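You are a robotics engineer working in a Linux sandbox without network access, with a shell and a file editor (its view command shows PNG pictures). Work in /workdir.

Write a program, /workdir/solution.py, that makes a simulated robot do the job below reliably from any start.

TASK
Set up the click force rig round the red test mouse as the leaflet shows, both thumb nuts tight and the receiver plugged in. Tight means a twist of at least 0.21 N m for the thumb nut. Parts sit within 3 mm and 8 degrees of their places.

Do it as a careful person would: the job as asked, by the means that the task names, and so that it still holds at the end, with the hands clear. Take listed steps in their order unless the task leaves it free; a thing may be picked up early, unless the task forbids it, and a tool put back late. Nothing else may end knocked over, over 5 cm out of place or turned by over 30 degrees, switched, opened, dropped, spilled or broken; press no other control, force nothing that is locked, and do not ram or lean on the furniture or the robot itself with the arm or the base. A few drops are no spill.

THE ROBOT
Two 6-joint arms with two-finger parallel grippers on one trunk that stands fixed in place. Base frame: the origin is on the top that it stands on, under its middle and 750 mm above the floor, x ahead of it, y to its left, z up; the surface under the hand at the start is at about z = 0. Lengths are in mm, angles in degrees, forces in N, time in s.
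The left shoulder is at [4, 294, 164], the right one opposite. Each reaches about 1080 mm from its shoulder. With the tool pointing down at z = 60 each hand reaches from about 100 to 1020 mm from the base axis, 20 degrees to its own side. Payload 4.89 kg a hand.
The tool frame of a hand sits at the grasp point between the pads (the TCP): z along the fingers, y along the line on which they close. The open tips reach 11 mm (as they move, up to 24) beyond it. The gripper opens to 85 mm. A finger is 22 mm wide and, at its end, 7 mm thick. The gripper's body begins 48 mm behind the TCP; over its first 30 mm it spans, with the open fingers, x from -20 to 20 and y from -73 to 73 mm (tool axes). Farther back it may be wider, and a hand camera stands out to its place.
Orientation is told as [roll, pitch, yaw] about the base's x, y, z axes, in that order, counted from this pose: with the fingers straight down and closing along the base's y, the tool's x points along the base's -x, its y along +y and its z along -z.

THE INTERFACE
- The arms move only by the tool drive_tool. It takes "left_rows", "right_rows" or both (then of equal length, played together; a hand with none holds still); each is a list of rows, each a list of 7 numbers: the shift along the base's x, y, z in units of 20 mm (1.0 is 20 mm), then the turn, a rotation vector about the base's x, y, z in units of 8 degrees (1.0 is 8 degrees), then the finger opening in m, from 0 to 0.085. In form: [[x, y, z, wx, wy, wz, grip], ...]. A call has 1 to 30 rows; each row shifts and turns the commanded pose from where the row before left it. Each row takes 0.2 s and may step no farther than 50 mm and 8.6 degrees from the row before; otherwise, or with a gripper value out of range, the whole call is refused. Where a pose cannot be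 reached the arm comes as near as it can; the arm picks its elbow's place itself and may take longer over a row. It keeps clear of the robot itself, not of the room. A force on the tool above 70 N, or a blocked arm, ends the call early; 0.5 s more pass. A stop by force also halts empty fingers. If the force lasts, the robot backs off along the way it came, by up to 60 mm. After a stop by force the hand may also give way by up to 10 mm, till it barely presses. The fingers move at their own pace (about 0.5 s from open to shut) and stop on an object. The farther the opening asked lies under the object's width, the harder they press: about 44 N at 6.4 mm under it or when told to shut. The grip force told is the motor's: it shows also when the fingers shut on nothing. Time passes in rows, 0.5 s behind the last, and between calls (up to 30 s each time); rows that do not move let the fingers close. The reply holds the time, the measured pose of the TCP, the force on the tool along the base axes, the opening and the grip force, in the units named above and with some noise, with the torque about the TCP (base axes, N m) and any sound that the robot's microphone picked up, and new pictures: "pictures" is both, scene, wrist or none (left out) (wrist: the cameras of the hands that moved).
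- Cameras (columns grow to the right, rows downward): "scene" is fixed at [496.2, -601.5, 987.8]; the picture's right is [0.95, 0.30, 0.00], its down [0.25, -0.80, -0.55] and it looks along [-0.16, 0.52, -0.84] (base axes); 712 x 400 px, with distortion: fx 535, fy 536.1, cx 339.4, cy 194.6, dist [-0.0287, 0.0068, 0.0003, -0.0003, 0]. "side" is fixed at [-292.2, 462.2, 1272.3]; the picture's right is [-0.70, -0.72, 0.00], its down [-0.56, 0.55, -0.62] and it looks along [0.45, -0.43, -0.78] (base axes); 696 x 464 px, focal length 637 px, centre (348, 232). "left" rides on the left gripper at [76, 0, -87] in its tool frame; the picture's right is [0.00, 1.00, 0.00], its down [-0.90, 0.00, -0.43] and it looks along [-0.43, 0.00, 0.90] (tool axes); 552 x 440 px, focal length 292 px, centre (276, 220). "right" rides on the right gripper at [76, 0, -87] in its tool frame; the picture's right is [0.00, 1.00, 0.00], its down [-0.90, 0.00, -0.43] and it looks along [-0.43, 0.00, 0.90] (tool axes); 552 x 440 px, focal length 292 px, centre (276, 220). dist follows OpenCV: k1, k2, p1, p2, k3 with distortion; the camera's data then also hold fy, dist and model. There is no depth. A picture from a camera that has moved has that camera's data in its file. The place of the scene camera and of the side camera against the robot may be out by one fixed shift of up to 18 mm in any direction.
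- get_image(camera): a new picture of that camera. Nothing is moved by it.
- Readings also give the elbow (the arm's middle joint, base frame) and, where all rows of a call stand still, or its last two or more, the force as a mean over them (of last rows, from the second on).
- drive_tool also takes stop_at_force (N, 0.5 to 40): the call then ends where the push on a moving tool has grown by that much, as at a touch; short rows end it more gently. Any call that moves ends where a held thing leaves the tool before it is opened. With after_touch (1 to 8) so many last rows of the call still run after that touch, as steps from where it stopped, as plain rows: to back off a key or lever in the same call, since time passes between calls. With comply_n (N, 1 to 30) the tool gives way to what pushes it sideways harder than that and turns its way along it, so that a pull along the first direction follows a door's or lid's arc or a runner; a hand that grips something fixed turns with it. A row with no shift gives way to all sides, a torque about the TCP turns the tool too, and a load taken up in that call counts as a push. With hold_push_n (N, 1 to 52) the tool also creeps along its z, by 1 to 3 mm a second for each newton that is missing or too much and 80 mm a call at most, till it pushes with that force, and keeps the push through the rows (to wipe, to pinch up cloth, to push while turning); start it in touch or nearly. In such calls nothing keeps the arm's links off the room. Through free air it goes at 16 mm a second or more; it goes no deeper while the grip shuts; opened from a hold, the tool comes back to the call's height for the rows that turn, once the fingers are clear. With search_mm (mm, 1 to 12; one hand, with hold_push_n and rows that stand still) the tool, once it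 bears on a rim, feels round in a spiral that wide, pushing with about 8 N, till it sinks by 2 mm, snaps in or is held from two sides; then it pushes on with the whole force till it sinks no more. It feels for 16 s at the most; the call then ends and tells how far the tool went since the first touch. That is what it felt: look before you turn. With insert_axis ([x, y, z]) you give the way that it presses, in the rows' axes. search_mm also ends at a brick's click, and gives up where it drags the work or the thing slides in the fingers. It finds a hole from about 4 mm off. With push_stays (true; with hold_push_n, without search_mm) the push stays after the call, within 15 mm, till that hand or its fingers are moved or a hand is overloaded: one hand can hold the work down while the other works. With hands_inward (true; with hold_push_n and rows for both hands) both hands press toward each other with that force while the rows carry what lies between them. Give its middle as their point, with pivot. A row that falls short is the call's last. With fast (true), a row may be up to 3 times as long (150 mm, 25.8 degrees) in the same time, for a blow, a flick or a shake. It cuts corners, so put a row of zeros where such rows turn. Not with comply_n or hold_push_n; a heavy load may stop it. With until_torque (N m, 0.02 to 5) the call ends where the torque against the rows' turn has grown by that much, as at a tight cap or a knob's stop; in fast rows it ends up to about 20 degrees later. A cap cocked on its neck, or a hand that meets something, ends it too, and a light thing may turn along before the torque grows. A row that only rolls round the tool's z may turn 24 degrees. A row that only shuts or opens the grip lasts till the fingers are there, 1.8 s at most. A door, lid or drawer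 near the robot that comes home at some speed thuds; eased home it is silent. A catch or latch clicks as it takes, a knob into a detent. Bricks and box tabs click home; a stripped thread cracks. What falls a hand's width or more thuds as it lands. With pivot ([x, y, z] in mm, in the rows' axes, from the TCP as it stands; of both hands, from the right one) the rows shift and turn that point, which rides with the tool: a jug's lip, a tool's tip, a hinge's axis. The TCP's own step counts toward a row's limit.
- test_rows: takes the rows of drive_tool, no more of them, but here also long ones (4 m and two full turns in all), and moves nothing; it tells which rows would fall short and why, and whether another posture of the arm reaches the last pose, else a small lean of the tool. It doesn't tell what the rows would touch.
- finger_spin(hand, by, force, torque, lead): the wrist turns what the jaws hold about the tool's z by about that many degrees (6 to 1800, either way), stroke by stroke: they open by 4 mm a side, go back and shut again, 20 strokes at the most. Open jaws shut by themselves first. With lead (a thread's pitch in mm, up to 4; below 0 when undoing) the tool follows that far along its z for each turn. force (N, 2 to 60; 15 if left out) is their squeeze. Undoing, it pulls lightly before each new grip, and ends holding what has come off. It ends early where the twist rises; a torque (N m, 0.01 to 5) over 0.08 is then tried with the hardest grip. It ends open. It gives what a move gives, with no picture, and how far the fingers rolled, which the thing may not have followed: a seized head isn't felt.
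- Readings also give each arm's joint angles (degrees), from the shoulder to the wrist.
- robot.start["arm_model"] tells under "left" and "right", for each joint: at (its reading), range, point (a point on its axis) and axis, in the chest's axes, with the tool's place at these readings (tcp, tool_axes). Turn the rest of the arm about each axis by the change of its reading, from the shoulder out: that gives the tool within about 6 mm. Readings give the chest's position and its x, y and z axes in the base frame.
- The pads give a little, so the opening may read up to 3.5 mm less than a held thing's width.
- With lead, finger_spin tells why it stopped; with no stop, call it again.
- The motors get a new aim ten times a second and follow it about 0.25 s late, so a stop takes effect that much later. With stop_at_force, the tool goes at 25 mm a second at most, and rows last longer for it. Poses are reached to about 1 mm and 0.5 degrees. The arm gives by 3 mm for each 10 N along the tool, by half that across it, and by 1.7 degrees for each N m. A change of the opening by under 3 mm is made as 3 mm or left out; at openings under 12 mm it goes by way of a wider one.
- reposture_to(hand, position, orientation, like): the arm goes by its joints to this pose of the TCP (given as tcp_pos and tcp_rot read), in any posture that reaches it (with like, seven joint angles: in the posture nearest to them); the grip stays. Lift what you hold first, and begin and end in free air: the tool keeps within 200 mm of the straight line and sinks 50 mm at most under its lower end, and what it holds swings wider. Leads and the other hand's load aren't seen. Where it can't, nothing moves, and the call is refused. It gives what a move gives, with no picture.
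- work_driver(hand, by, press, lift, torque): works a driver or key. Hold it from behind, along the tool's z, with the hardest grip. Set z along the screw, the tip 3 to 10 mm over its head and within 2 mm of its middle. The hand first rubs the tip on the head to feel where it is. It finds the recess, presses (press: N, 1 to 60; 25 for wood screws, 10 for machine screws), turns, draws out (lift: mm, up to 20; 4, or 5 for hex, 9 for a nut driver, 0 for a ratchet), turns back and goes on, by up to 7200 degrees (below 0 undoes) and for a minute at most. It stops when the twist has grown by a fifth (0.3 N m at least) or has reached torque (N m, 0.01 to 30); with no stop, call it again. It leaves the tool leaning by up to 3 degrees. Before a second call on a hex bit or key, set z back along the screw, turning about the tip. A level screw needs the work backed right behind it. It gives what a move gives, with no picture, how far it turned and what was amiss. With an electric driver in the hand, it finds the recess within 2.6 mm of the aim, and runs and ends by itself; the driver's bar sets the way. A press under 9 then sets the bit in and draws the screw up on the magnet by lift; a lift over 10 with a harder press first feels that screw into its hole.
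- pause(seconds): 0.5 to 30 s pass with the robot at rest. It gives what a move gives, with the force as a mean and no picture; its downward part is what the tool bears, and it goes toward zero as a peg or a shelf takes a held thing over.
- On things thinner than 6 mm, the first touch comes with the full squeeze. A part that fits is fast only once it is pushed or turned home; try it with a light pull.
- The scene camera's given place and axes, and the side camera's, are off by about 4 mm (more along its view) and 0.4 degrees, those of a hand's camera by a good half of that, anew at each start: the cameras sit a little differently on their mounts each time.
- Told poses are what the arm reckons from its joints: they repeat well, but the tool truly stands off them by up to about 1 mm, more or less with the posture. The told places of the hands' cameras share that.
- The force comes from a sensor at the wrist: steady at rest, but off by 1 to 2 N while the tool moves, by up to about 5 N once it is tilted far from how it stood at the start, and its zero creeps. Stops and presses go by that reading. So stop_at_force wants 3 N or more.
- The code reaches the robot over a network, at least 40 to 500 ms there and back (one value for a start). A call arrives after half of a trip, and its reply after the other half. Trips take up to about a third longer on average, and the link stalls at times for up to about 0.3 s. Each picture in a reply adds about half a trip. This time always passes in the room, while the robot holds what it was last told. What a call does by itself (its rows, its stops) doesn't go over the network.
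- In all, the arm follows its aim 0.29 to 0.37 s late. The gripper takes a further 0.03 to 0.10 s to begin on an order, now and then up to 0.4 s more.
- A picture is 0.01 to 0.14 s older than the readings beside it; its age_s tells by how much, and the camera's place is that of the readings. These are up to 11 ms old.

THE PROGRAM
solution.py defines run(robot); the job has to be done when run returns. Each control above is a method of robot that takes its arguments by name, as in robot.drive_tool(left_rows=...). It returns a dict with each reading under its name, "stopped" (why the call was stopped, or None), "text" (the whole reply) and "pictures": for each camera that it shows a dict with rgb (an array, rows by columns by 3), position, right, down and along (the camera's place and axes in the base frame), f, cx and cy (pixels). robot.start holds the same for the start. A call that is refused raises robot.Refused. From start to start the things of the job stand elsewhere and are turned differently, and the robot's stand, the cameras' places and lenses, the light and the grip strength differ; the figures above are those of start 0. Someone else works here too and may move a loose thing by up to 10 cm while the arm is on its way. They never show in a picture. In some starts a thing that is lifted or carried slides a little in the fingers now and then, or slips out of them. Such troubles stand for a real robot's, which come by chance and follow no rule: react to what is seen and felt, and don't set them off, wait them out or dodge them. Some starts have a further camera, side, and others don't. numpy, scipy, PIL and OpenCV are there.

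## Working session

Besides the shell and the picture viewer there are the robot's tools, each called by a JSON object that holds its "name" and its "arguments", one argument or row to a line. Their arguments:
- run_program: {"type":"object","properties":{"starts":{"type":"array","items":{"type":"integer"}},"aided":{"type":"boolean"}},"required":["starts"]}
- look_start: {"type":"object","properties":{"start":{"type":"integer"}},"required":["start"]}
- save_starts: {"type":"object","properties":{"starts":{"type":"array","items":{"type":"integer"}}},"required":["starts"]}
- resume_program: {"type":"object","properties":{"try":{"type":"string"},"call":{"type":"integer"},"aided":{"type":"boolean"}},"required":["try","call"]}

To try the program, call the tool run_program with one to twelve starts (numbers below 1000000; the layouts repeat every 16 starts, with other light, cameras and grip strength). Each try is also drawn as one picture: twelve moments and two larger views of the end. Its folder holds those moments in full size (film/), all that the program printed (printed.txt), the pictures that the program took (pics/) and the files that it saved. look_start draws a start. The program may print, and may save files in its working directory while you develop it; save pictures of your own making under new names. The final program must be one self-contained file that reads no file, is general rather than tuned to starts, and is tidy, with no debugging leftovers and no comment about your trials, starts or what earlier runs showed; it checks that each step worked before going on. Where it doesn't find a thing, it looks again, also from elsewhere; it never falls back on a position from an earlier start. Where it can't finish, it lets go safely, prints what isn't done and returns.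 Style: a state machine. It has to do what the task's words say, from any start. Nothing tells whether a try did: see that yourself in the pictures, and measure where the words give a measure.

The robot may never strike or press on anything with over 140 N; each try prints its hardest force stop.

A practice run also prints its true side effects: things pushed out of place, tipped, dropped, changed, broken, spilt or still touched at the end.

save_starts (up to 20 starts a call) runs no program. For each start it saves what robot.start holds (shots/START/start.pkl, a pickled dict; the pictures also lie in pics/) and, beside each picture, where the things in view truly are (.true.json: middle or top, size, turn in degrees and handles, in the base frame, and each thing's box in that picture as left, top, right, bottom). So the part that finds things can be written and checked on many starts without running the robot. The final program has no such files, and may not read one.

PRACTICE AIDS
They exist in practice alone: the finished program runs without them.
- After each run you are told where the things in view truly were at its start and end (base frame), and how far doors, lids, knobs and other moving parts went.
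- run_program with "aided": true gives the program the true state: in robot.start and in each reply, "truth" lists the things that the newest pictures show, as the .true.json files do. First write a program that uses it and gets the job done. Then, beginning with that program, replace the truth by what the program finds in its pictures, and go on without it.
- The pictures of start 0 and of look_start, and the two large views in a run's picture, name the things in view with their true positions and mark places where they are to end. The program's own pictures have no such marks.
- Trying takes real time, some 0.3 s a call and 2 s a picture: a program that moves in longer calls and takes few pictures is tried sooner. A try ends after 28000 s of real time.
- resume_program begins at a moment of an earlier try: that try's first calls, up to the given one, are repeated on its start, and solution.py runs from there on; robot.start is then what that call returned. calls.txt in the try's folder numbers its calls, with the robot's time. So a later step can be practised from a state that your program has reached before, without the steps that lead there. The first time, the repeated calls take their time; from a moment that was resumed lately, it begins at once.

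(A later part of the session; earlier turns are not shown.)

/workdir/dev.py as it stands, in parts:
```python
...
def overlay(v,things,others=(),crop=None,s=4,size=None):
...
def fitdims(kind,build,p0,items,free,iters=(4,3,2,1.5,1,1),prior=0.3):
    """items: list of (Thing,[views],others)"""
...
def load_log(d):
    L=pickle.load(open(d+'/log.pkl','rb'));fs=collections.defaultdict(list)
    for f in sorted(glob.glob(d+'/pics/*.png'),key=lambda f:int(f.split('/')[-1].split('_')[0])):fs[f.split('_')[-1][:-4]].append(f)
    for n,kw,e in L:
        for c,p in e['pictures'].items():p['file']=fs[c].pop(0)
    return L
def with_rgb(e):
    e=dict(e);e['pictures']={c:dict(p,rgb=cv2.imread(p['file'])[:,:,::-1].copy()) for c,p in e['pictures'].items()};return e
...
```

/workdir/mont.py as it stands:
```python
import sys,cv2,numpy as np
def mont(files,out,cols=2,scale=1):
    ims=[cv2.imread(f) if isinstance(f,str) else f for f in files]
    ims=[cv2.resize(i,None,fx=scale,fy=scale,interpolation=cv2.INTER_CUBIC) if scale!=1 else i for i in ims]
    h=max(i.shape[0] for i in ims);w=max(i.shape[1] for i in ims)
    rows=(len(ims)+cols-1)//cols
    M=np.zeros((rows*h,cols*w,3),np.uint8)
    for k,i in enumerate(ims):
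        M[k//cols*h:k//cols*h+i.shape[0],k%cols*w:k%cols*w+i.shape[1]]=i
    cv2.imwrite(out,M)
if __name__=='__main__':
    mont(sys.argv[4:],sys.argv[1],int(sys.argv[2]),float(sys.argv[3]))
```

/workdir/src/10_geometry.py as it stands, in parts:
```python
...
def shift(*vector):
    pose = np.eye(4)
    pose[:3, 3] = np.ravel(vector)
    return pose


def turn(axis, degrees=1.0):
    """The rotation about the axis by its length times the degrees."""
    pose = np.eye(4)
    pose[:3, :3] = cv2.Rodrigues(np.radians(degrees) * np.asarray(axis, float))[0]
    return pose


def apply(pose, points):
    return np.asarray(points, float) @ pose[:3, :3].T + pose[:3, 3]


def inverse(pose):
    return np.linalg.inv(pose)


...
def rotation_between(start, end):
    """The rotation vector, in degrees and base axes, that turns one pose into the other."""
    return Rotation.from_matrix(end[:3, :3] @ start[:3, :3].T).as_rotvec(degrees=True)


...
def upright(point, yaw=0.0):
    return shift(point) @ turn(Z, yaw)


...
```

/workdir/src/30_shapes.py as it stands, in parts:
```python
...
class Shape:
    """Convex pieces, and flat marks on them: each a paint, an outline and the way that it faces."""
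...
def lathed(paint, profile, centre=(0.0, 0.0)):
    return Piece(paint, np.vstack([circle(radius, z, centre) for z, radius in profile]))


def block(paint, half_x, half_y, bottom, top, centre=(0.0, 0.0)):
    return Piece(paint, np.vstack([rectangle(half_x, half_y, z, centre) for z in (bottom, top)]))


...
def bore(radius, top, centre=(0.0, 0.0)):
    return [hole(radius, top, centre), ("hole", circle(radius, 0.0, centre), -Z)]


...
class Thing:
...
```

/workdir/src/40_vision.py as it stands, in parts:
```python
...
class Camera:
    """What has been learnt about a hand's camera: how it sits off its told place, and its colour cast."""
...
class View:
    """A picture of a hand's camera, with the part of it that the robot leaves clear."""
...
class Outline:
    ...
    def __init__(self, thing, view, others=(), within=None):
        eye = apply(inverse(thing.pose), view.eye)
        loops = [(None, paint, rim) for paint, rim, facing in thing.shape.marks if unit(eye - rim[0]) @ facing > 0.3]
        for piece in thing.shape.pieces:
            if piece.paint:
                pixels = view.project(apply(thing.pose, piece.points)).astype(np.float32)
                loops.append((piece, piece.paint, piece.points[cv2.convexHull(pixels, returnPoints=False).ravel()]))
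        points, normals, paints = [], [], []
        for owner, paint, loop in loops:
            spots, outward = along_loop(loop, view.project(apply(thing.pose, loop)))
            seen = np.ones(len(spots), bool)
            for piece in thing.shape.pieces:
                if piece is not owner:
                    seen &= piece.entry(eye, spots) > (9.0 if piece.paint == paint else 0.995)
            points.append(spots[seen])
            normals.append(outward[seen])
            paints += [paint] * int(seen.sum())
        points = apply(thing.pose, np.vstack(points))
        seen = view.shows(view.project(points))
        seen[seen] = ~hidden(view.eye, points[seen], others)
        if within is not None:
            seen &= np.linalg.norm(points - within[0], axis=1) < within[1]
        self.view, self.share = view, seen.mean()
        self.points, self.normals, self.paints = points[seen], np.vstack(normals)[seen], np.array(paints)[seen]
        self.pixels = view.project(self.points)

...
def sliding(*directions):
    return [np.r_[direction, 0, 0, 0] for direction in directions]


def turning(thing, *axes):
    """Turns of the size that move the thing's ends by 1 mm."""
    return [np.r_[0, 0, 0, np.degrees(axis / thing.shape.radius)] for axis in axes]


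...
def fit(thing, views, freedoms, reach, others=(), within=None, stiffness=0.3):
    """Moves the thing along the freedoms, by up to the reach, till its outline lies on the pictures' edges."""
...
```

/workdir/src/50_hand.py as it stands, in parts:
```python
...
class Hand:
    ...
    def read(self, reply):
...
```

View /workdir/runs/009_start2/film.png

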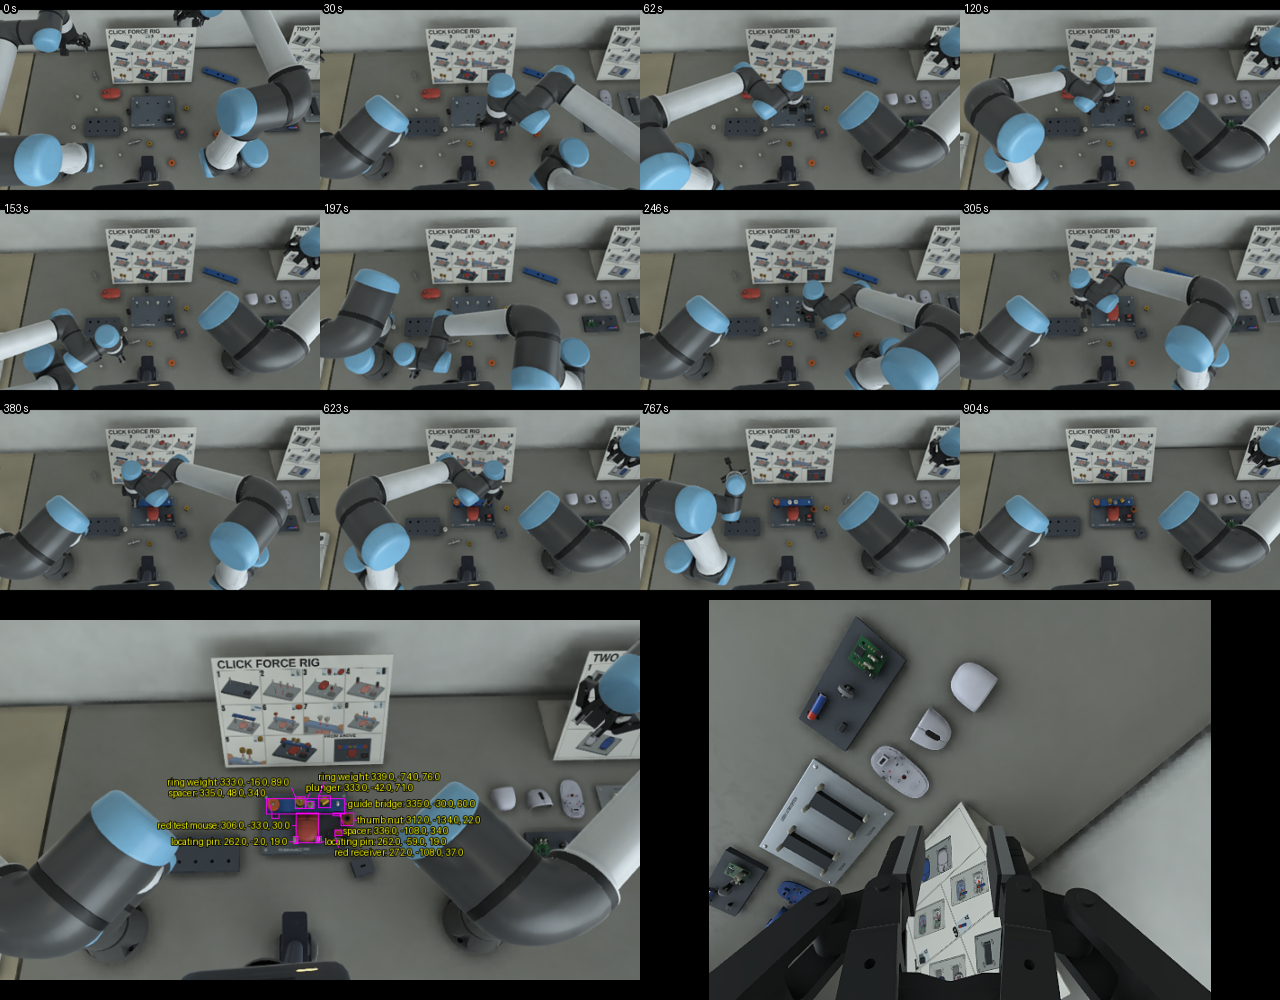

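```bash
cd /workdir && export OMP_NUM_THREADS=1 && cat >> dev.py <<'EOF'
def view_at(L,i,cams):
    n,kw,e=L[i];c=kw['camera'];d=[x[2] for x in L[:i] if 'left_tcp_pos' in x[2]][-1]
    v=View(with_rgb(e)['pictures'][c],Camera(*[np.array(x).tolist() if k else x for k,x in enumerate(cams[c])]),d[c+'_tcp_pos'],d[c+'_finger_gap']);v.side=c;return v
def crop(v,c,r,size=300,things=()):return overlay(v,things,things,(np.array(c,float),r),size=size)
def run_of(d):
    d='/workdir/runs/'+d;return load_log(d),pickle.load(open(d+'/scene.pkl','rb'))['cams']
EOF
cat > t1.py <<'EOF'
exec(open('dev.py').read())
L,C=run_of('009_start2');ims=[]
for i,k,z in((48,'pin',36),(52,'pin',36),(119,'receiver',40),(123,'receiver',40),(203,'nut',27.5),(207,'nut',27.5),(264,'bush',36),(268,'bush',36),(320,'',50),(354,'weight',27),(360,'',90),(370,'',30)):
    v=view_at(L,i,C);ims.append(crop(v,apply(v.tool,(15 if i==320 else 0,0,z-5)),30,320))
mont(ims,'o.png',4)
for i in range(0,260,8):
    e=L[i][2]
    if 'left_tcp_pos' in e and 95<i<230:print(i,e['left_tcp_pos'],end=';')
print(L[126][2]['text'][-700:]);print(L[216][2]['text'][-500:],L[216][2].keys())
EOF
python t1.py
```

```text
104 [386.6, 601.0, 340.5];112 [386.0, 601.4, 340.5];120 [386.0, 601.4, 340.5];128 [386.0, 601.4, 340.5];136 [386.0, 601.4, 340.5];144 [386.0, 601.4, 340.5];160 [386.0, 601.4, 340.5];168 [386.0, 601.4, 340.5];176 [386.0, 601.4, 340.5];184 [386.0, 601.4, 340.5];192 [386.0, 601.4, 340.5];200 [386.0, 601.4, 340.5];208 [386.0, 601.4, 340.5];216 [386.0, 601.4, 340.5];224 [386.0, 601.4, 340.5];5.0, 564.1]
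right_tcp_pos: [271.5, -107.7, 61.4]
right_tcp_rot: [-0.4, 0.4, 0.0]
right_force: [0.0, -0.8, 2.1]
right_mean force: [-1.02, -0.97, 11.49]
right_torque: [0.08, 0.02, 0.01]
right_finger_gap: 15.9
right_finger_force: 27.0
right_joint angles: [35.1, -2.0, 0.0, 138.5, 136.0, 90.1, 35.1]
right_elbow: [44.0, -423.0, 589.1]
right joints allow a turn about the tool's z of: [140.0, -210.0]
the right tool went since the first touch: [0.2, 0.0, -7.8]
chest position: [-0.1, -0.0, 163.8]
chest axes: [[1.0, 0.0001, 0.0], [-0.0001, 1.0, 0.0], [0.0, 0.0, 1.0]]
heard: snap
stopped in row 4 (right hand): it sank and bears again, or is held from two sides; the commanded pose is now the measured one
s: [334.5, 47.6, 97.1]
right_tcp_rot: [-0.2, -0.8, 59.3]
right_force: [0.2, 0.1, 0.3]
right_mean force: [0.19, -0.05, 0.37]
right_torque: [-0.01, 0.01, -0.02]
right_finger_gap: 42.0
right_finger_force: 0.0
right_joint angles: [45.3, 15.0, 0.0, 112.2, 128.0, 90.0, -14.1]
right_elbow: [131.9, -337.1, 574.9]
chest position: [-0.1, -0.0, 163.8]
chest axes: [[1.0, 0.0, 0.0], [0.0, 1.0, 0.0], [0.0, 0.0, 1.0]]
fingers rolled: 261.0
strokes: 4
stopped: the twist at the wrist rose to the torque asked for dict_keys(['stopped', 'text', 'clock', 'left_tcp_pos', 'left_tcp_rot', 'left_force', 'left_mean force', 'left_torque', 'left_finger_gap', 'left_finger_force', 'left_joint angles', 'left_elbow', 'right_tcp_pos', 'right_tcp_rot', 'right_force', 'right_mean force', 'right_torque', 'right_finger_gap', 'right_finger_force', 'right_joint angles', 'right_elbow', 'chest position', 'chest axes', 'fingers rolled', 'strokes', 'truth', 'pictures'])
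```

View /workdir/o.png

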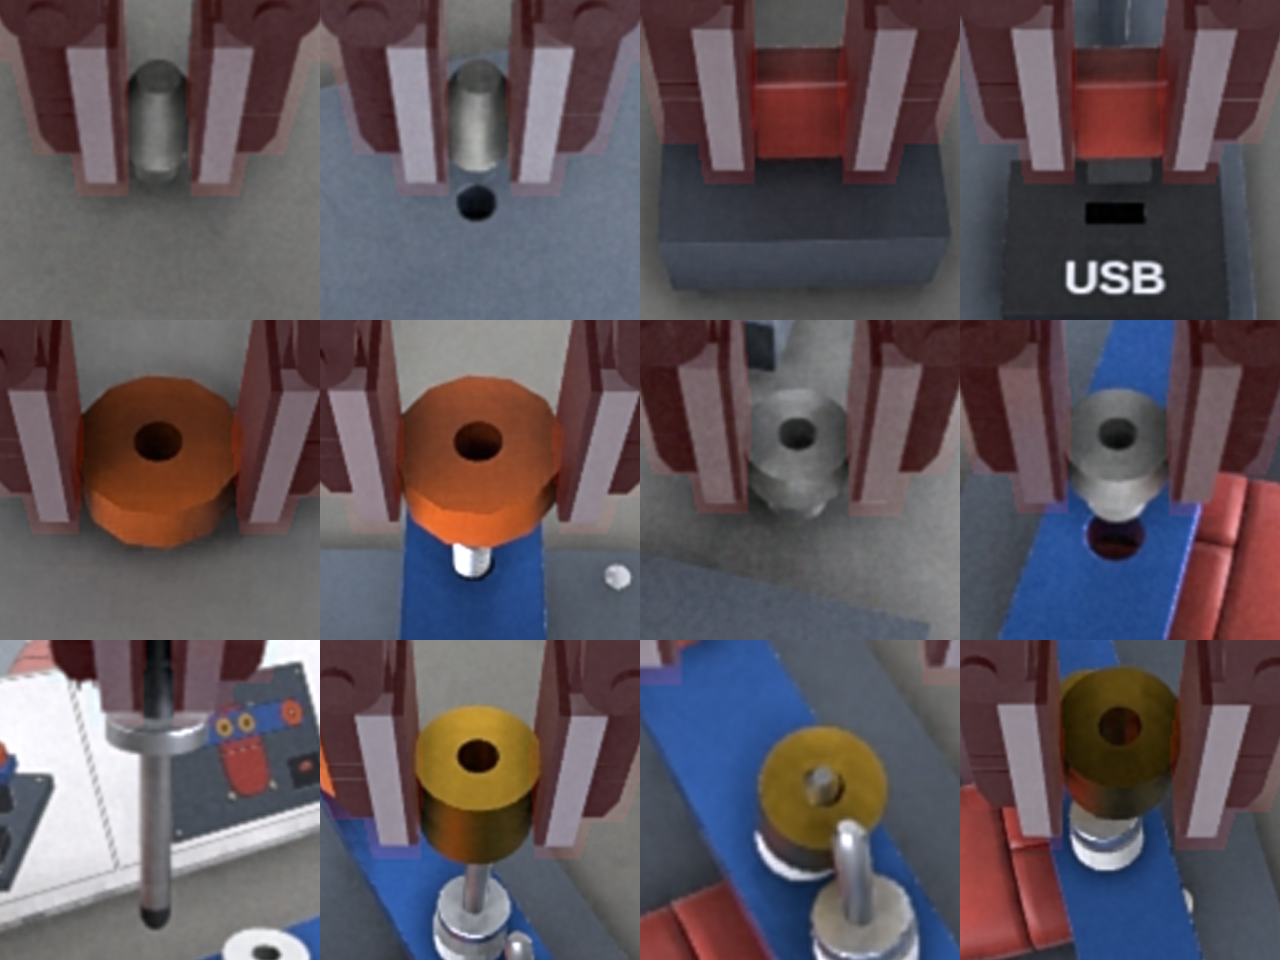

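```bash
cd /workdir && export OMP_NUM_THREADS=1 && cat > t1.py <<'EOF'
exec(open('dev.py').read())
L,C=run_of('009_start2');ims=[]
for i,(n,kw,e) in enumerate(L):
    if 200<i<232 and n=='get_image':print(i,[(t['centre'],t.get('size'),t.get('turn',t.get('turned'))) for t in e['truth'] if 'nut' in t['name']])
print([t for t in L[220][2]['truth']][:3])
for i in (275,296,327,344,360,377):print(i,[(t['name'][-6:],t['centre']) for t in L[i][2]['truth'] if t['centre'][2]>50])
for i,k,g in ((48,'pin',(-.67,0,36.4)),(52,'pin',(-.67,0,36.4)),(203,'nut',(.14,0,26.85)),(207,'nut',(.14,0,26.85))):
    v=view_at(L,i,C);ims.append(crop(v,apply(v.tool,(0,0,g[2]-12)),22,400,[Thing(k,v.tool@shift(g)@turn(Y,180))]))
for i in (211,217):
    v=view_at(L,i,C);ims.append(crop(v,apply(v.tool,(0,0,22)),30,400))
mont(ims,'o.png',3)
EOF
python t1.py
```

```text
203 [([184.0, -339.0, 8.0], [30.0, 30.0, 15.0], None)]
207 [([184.0, -339.0, 8.0], [30.0, 30.0, 15.0], None)]
211 [([184.0, -339.0, 8.0], [30.0, 30.0, 15.0], None)]
213 [([184.0, -339.0, 8.0], [30.0, 30.0, 15.0], None)]
215 [([184.0, -339.0, 8.0], [30.0, 30.0, 15.0], None)]
217 [([184.0, -339.0, 8.0], [30.0, 30.0, 15.0], None)]
220 [([184.0, -339.0, 8.0], [30.0, 30.0, 15.0], None)]
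222 [([184.0, -339.0, 8.0], [30.0, 30.0, 15.0], None)]
228 [([240.0, -384.0, 8.0], [30.0, 30.0, 15.0], None)]
[{'name': 'locating pin', 'centre': [262.0, -58.0, 19.0], 'size': [12.0, 12.0, 28.0], 'yaw': -42.0, 'tilt': 0, 'foot_top_z': [5.0, 33.0]}, {'name': 'locating pin', 'centre': [351.0, -3.0, 19.0], 'size': [12.0, 12.0, 28.0], 'yaw': -72.0, 'tilt': 0, 'foot_top_z': [5.0, 33.0]}, {'name': 'locating pin', 'centre': [262.0, -2.0, 19.0], 'size': [12.0, 12.0, 28.0], 'yaw': -65.0, 'tilt': 0, 'foot_top_z': [5.0, 33.0]}]
275 [('bridge', [335.0, -30.0, 60.0]), ('e bush', [335.0, -16.0, 65.0])]
296 [('bridge', [335.0, -30.0, 60.0]), ('e bush', [335.0, -16.0, 65.0]), ('e bush', [336.0, -44.0, 65.0])]
327 [('bridge', [335.0, -30.0, 60.0]), ('e bush', [335.0, -15.0, 65.0]), ('e bush', [336.0, -44.0, 65.0]), ('lunger', [335.0, -14.0, 75.0])]
344 [('bridge', [335.0, -30.0, 60.0]), ('e bush', [335.0, -15.0, 65.0]), ('lunger', [335.0, -43.0, 71.0]), ('e bush', [335.0, -44.0, 67.0]), ('lunger', [335.0, -14.0, 74.0])]
360 [('bridge', [335.0, -30.0, 60.0]), ('e bush', [336.0, -16.0, 66.0]), ('lunger', [335.0, -42.0, 72.0]), ('weight', [337.0, -19.0, 89.0]), ('e bush', [335.0, -43.0, 67.0]), ('lunger', [336.0, -17.0, 70.0])]
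377 [('bridge', [335.0, -30.0, 60.0]), ('e bush', [335.0, -15.0, 66.0]), ('lunger', [333.0, -42.0, 71.0]), ('weight', [333.0, -16.0, 89.0]), ('e bush', [334.0, -43.0, 67.0]), ('lunger', [334.0, -15.0, 70.0]), ('weight', [339.0, -74.0, 76.0])]
```

View /workdir/o.png

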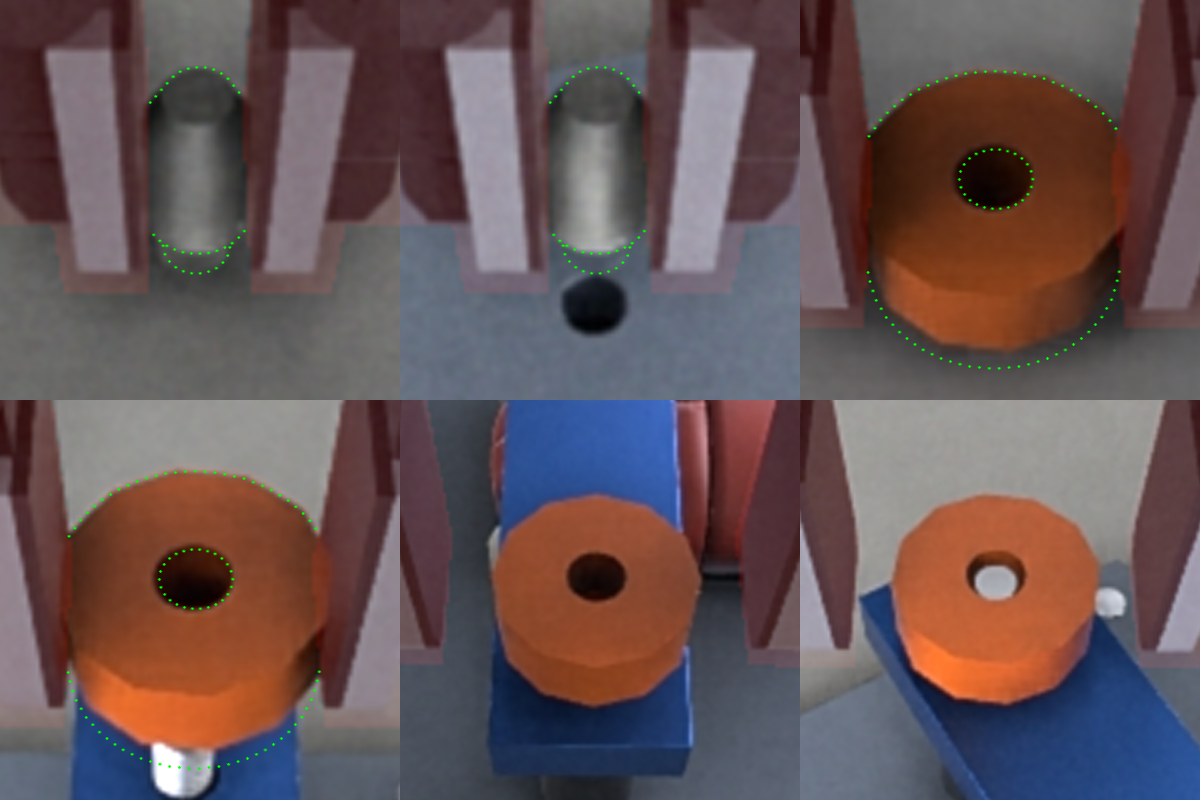

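```bash
cd /workdir && export OMP_NUM_THREADS=1 && cat > t1.py <<'EOF'
exec(open('dev.py').read())
L,C=run_of('009_start2');ims=[];last=None
for i,(n,kw,e) in enumerate(L):
    if n=='get_image' and i>140:
        s=[(t['name'].split()[-1][:4],(np.array(t['centre'][:2])-(310,-30)).astype(int).tolist(),t['foot_top_z'],t['tilt'],t['yaw'] if 'mouse' in t['name'] else '') for t in e['truth'] if t['centre'][2]>62 or 'mouse' in t['name']]
        if s and s!=last:print(i,str(s).replace('.0','').replace("'",''));last=s
print({t['name']:t['size'] for t in L[0][2]['truth']})
im=cv2.imread(L[320][2]['pictures']['left']['file']);im2=cv2.imread(L[327][2]['pictures']['left']['file'])
mont([cv2.imread(L[i][2]['pictures'][L[i][1]['camera']]['file'])[::-1,::-1] for i in (327,344)],'o.png',2,1.4)
EOF
python t1.py
```

```text
146 [(mous, [-2, 0], [14, 46], 0, -90)]
156 [(mous, [-2, 0], [14, 46], 0, -90), (spac, [25, 78], [95, 135], 0, )]
163 [(mous, [-2, 0], [14, 46], 0, -90)]
173 [(mous, [-2, 0], [14, 46], 0, -90), (spac, [26, -78], [96, 136], 0, )]
180 [(mous, [-2, 0], [14, 46], 0, -90)]
190 [(mous, [-2, 0], [14, 46], 0, -90), (brid, [24, 0], [95, 108], 0, )]
197 [(mous, [-2, 0], [14, 46], 0, -90)]
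243 [(mous, [-2, 0], [14, 46], 0, -90), (nut, [21, -77], [97, 113], 2, )]
247 [(mous, [-2, 0], [14, 46], 0, -90)]
268 [(mous, [-2, 0], [14, 46], 0, -90), (bush, [25, 14], [82, 102], 0, )]
275 [(mous, [-2, 0], [14, 46], 0, -90), (bush, [25, 14], [55, 75], 0, )]
290 [(mous, [-2, 0], [14, 46], 0, -90), (bush, [25, 14], [55, 75], 0, ), (bush, [26, -17], [82, 102], 0, )]
296 [(mous, [-2, 0], [14, 46], 0, -90), (bush, [25, 14], [55, 75], 0, ), (bush, [26, -14], [55, 75], 0, )]
320 [(mous, [-2, 0], [14, 46], 0, -90), (bush, [25, 14], [55, 75], 0, ), (bush, [26, -14], [55, 75], 0, ), (plun, [25, 15], [94, 163], 1, )]
327 [(mous, [-2, 0], [14, 46], 0, -90), (bush, [25, 15], [55, 75], 0, ), (bush, [26, -14], [55, 75], 0, ), (plun, [25, 16], [39, 110], 3, )]
338 [(mous, [-2, 0], [14, 46], 0, -90), (bush, [25, 15], [55, 75], 0, ), (plun, [25, -16], [92, 162], 1, ), (bush, [26, -14], [55, 75], 0, ), (plun, [25, 16], [39, 110], 3, )]
344 [(mous, [-2, 0], [14, 46], 0, -90), (bush, [25, 15], [55, 75], 0, ), (plun, [25, -13], [35, 108], 14, ), (bush, [25, -14], [54, 79], 11, ), (plun, [25, 16], [39, 110], 3, )]
354 [(mous, [-2, 0], [14, 46], 0, -90), (bush, [25, 15], [55, 75], 0, ), (plun, [25, -13], [35, 108], 14, ), (weig, [25, 15], [126, 144], 0, ), (bush, [25, -14], [54, 79], 11, ), (plun, [25, 16], [39, 110], 3, )]
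360 [(mous, [-4, -3], [14, 46], 0, -92), (bush, [26, 14], [55, 77], 5, ), (plun, [25, -12], [36, 108], 18, ), (weig, [27, 11], [78, 100], 8, ), (bush, [25, -13], [54, 80], 15, ), (plun, [26, 13], [35, 106], 8, )]
370 [(mous, [-4, -3], [14, 46], 0, -92), (bush, [26, 14], [55, 77], 5, ), (plun, [25, -12], [36, 108], 18, ), (weig, [27, 11], [78, 100], 8, ), (bush, [25, -13], [54, 80], 15, ), (plun, [26, 13], [35, 106], 8, ), (weig, [26, -15], [125, 143], 0, )]
377 [(mous, [-4, -3], [14, 46], 0, -92), (bush, [25, 15], [55, 77], 4, ), (plun, [23, -12], [35, 108], 15, ), (weig, [23, 14], [78, 99], 7, ), (bush, [24, -13], [54, 80], 14, ), (plun, [24, 15], [35, 106], 7, ), (weig, [29, -44], [62, 91], 90, )]
{'locating pin': [12.0, 12.0, 28.0], 'red test mouse': [56.0, 100.0, 32.0], 'guide bridge': [190.0, 32.0, 12.0], 'spacer': [20.0, 20.0, 40.0], 'guide bush': [19.0, 19.0, 20.0], 'plunger': [18.0, 18.0, 69.0], 'ring weight': [22.0, 22.0, 18.0], 'red receiver': [16.0, 8.0, 33.0], 'thumb nut': [30.0, 30.0, 15.0]}
```

View /workdir/o.png

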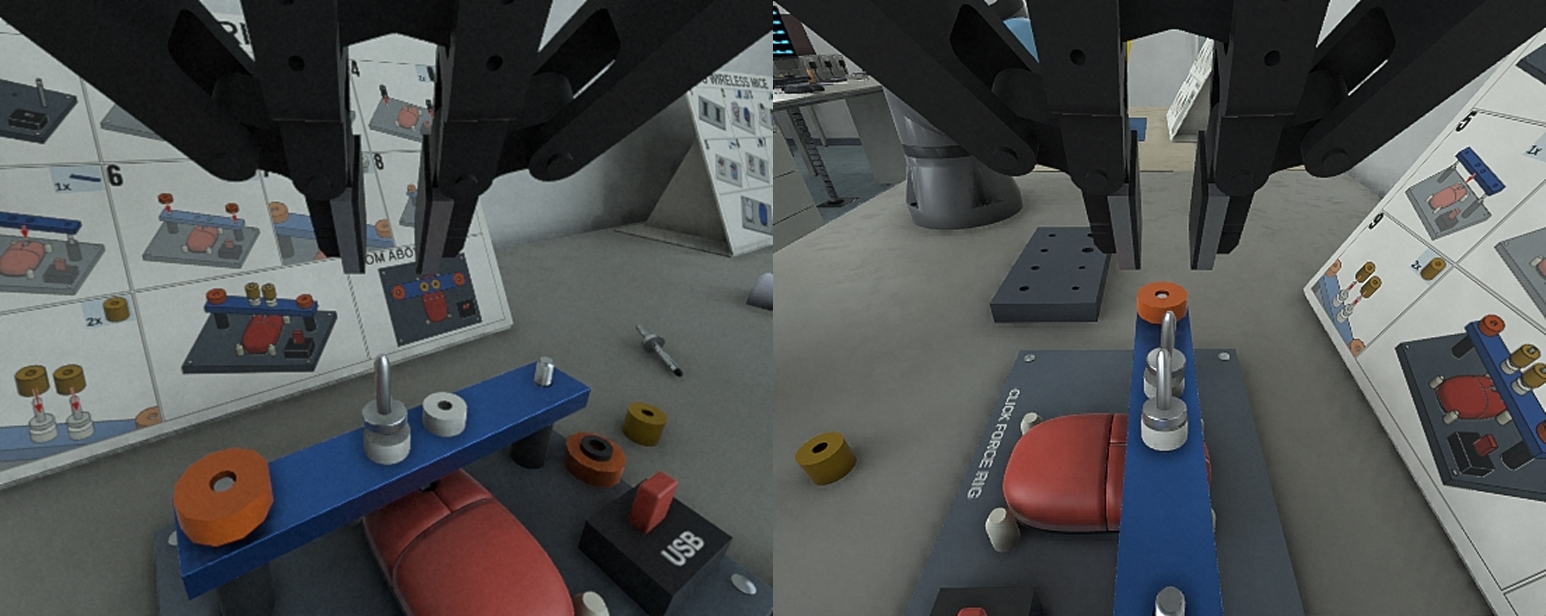

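```bash
cd /workdir && export OMP_NUM_THREADS=1 && python - <<'EOF'
s=open('/workdir/src/40_vision.py').read()
s=s.replace("""        points, normals, paints = [], [], []
""","""        points, normals, paints = [], [], []
        shaded = np.linalg.norm(thing.centre - view.tool[:3, 3]) < 45
""").replace("paints += [paint] * int(seen.sum())","""paints += ["steel" if shaded and paint == "white" else paint] * int(seen.sum())""")
open('/workdir/src/40_vision.py','w').write(s)
EOF
cat > t1.py <<'EOF'
exec(open('dev.py').read())
L,C=run_of('009_start2');ims=[]
V=lambda i:view_at(L,i,C)
def held(k,i,g):
    v=V(i);return (Thing(k,v.tool@shift(g)@turn(Y,180)),[v],[])
fr=lambda t:sliding(X,Y)
nut=lambda p:Shape([lathed("black",[(0,9),(p[0],9)]),lathed("orange",[(p[0],p[1]),(15,p[1])])],bore(p[2],15))
fitdims('nut',nut,[5,14.8,4.1],[held('nut',203,(.14,0,27.3)),held('nut',207,(.14,0,27.3)),held('nut',236,(1.9,.4,28.1)),held('nut',243,(1.9,.4,28.1))],fr)
for i in (211,213,215,217,220):
    v=V(i);t=Thing('nut',shift(334.9,47.6,v.tool[2,3]-28-58*(i==220)));f=fit(t,[v],sliding(Z,v.tool[:3,1]),4);print(i,v.tool[2,3],f.pose[:3,3],f.score)
bush=lambda p:Shape([lathed("white",[(0,p[0]-p[4]),(1.2,p[0]),(p[1],p[0])]),lathed("white",[(p[1],p[2]),(20,p[2])])],bore(p[3],20))
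it=[held('bush',264,(.25,.2,37)),held('bush',268,(.25,.2,37)),held('bush',283,(-1.9,0,38.2)),held('bush',290,(-1.9,0,38.2))]
fitdims('bush',bush,[5.9,11,9.5,3.3,.5],it,fr)
for t,vs,o in it[:2]:ims.append(crop(vs[0],t.centre,18,300,[t]))
it=[held('pin',i,g) for i,g in ((48,(-.67,0,36.8)),(52,(-.67,0,36.8)),(65,(-.3,0,36.8)),(69,(-.3,0,36.8)),(82,(0,0,37)),(86,(0,0,37)),(100,(-1.5,0,38.7)),(107,(-1.5,0,38.7)))]
for t,vs,o in it:
    v=vs[0];f=fit(t,vs,sliding(v.tool[:3,0]),2);g=fit(Thing('pin',f.pose),vs,sliding(v.tool[:3,0])+turning(t,v.tool[:3,1]),0);t.pose=f.pose
    print((inverse(v.tool)@f.pose)[:3,3],round(f.score,2),rotation_between(inverse(v.tool)@f.pose,inverse(v.tool)@g.pose)[1].round(1));ims.append(crop(v,t.centre,18,300,[t]))
br=lambda p:Shape([block("blue",p[0],p[1],0,12)],[rim for x,r in ((p[2],p[3]),(-p[2],p[3]),(p[4],p[5]),(-p[4],p[5])) for rim in bore(r,12,(x,0))])
fitdims('bridge',br,[95,16,78,4.6,14.5,6.2],[(Thing('bridge',upright((335,-30,53.5),90)),[V(i)],[]) for i in (197,207,220,243,258)],lambda t:sliding(X,Y)+turning(t,Z))
for i,c in ((327,(335,-15,40)),(354,(335,-15,40))):
    v=V(i);t=Thing('plunger',shift(c));t.pose=fit(t,[v],sliding(X,Y)+turning(t,X,Y),2,[Thing('bush',shift(335,-15,55)),Thing('bridge',upright((335,-30,53.5),90))]).pose;ims.append(crop(v,(335,-15,90),25,300,[t]))
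mont(ims,'o.png',4)
EOF
python t1.py
```

```text
nut [3.42, 14.63, 4.22] score 0.87 rms 0.274
211 103.183899042575 [334.88  47.6   71.78] 0.9364591214974749
213 100.44201675793322 [334.82  47.6   68.88] 0.9350056320207727
215 98.2 [334.86  47.6   66.33] 0.9194810005043447
217 97.00277500086905 [334.82  47.65  65.83] 0.8326095214883077
220 155.27286878635476 [334.77  47.68  65.22] 0.8769954990349712
bush [6.2, 10.85, 9.56, 3.31, 0.22] score 0.84 rms 0.175
[-0.99  0.   36.8 ] 0.78 -0.0
[-0.94  0.   36.8 ] 0.67 0.3
[-0.55 -0.   36.8 ] 0.74 0.0
[-0.59  0.   36.8 ] 0.63 -0.2
[-0.03  0.   37.  ] 0.7 0.6
[-0.07  0.   37.  ] 0.68 -0.1
[-1.53  0.   38.7 ] 0.78 -0.1
[-1.6  0.  38.7] 0.67 -0.5
bridge [94.83, 15.9, 77.84, 4.97, 14.51, 6.24] score 0.73 rms 0.24
```

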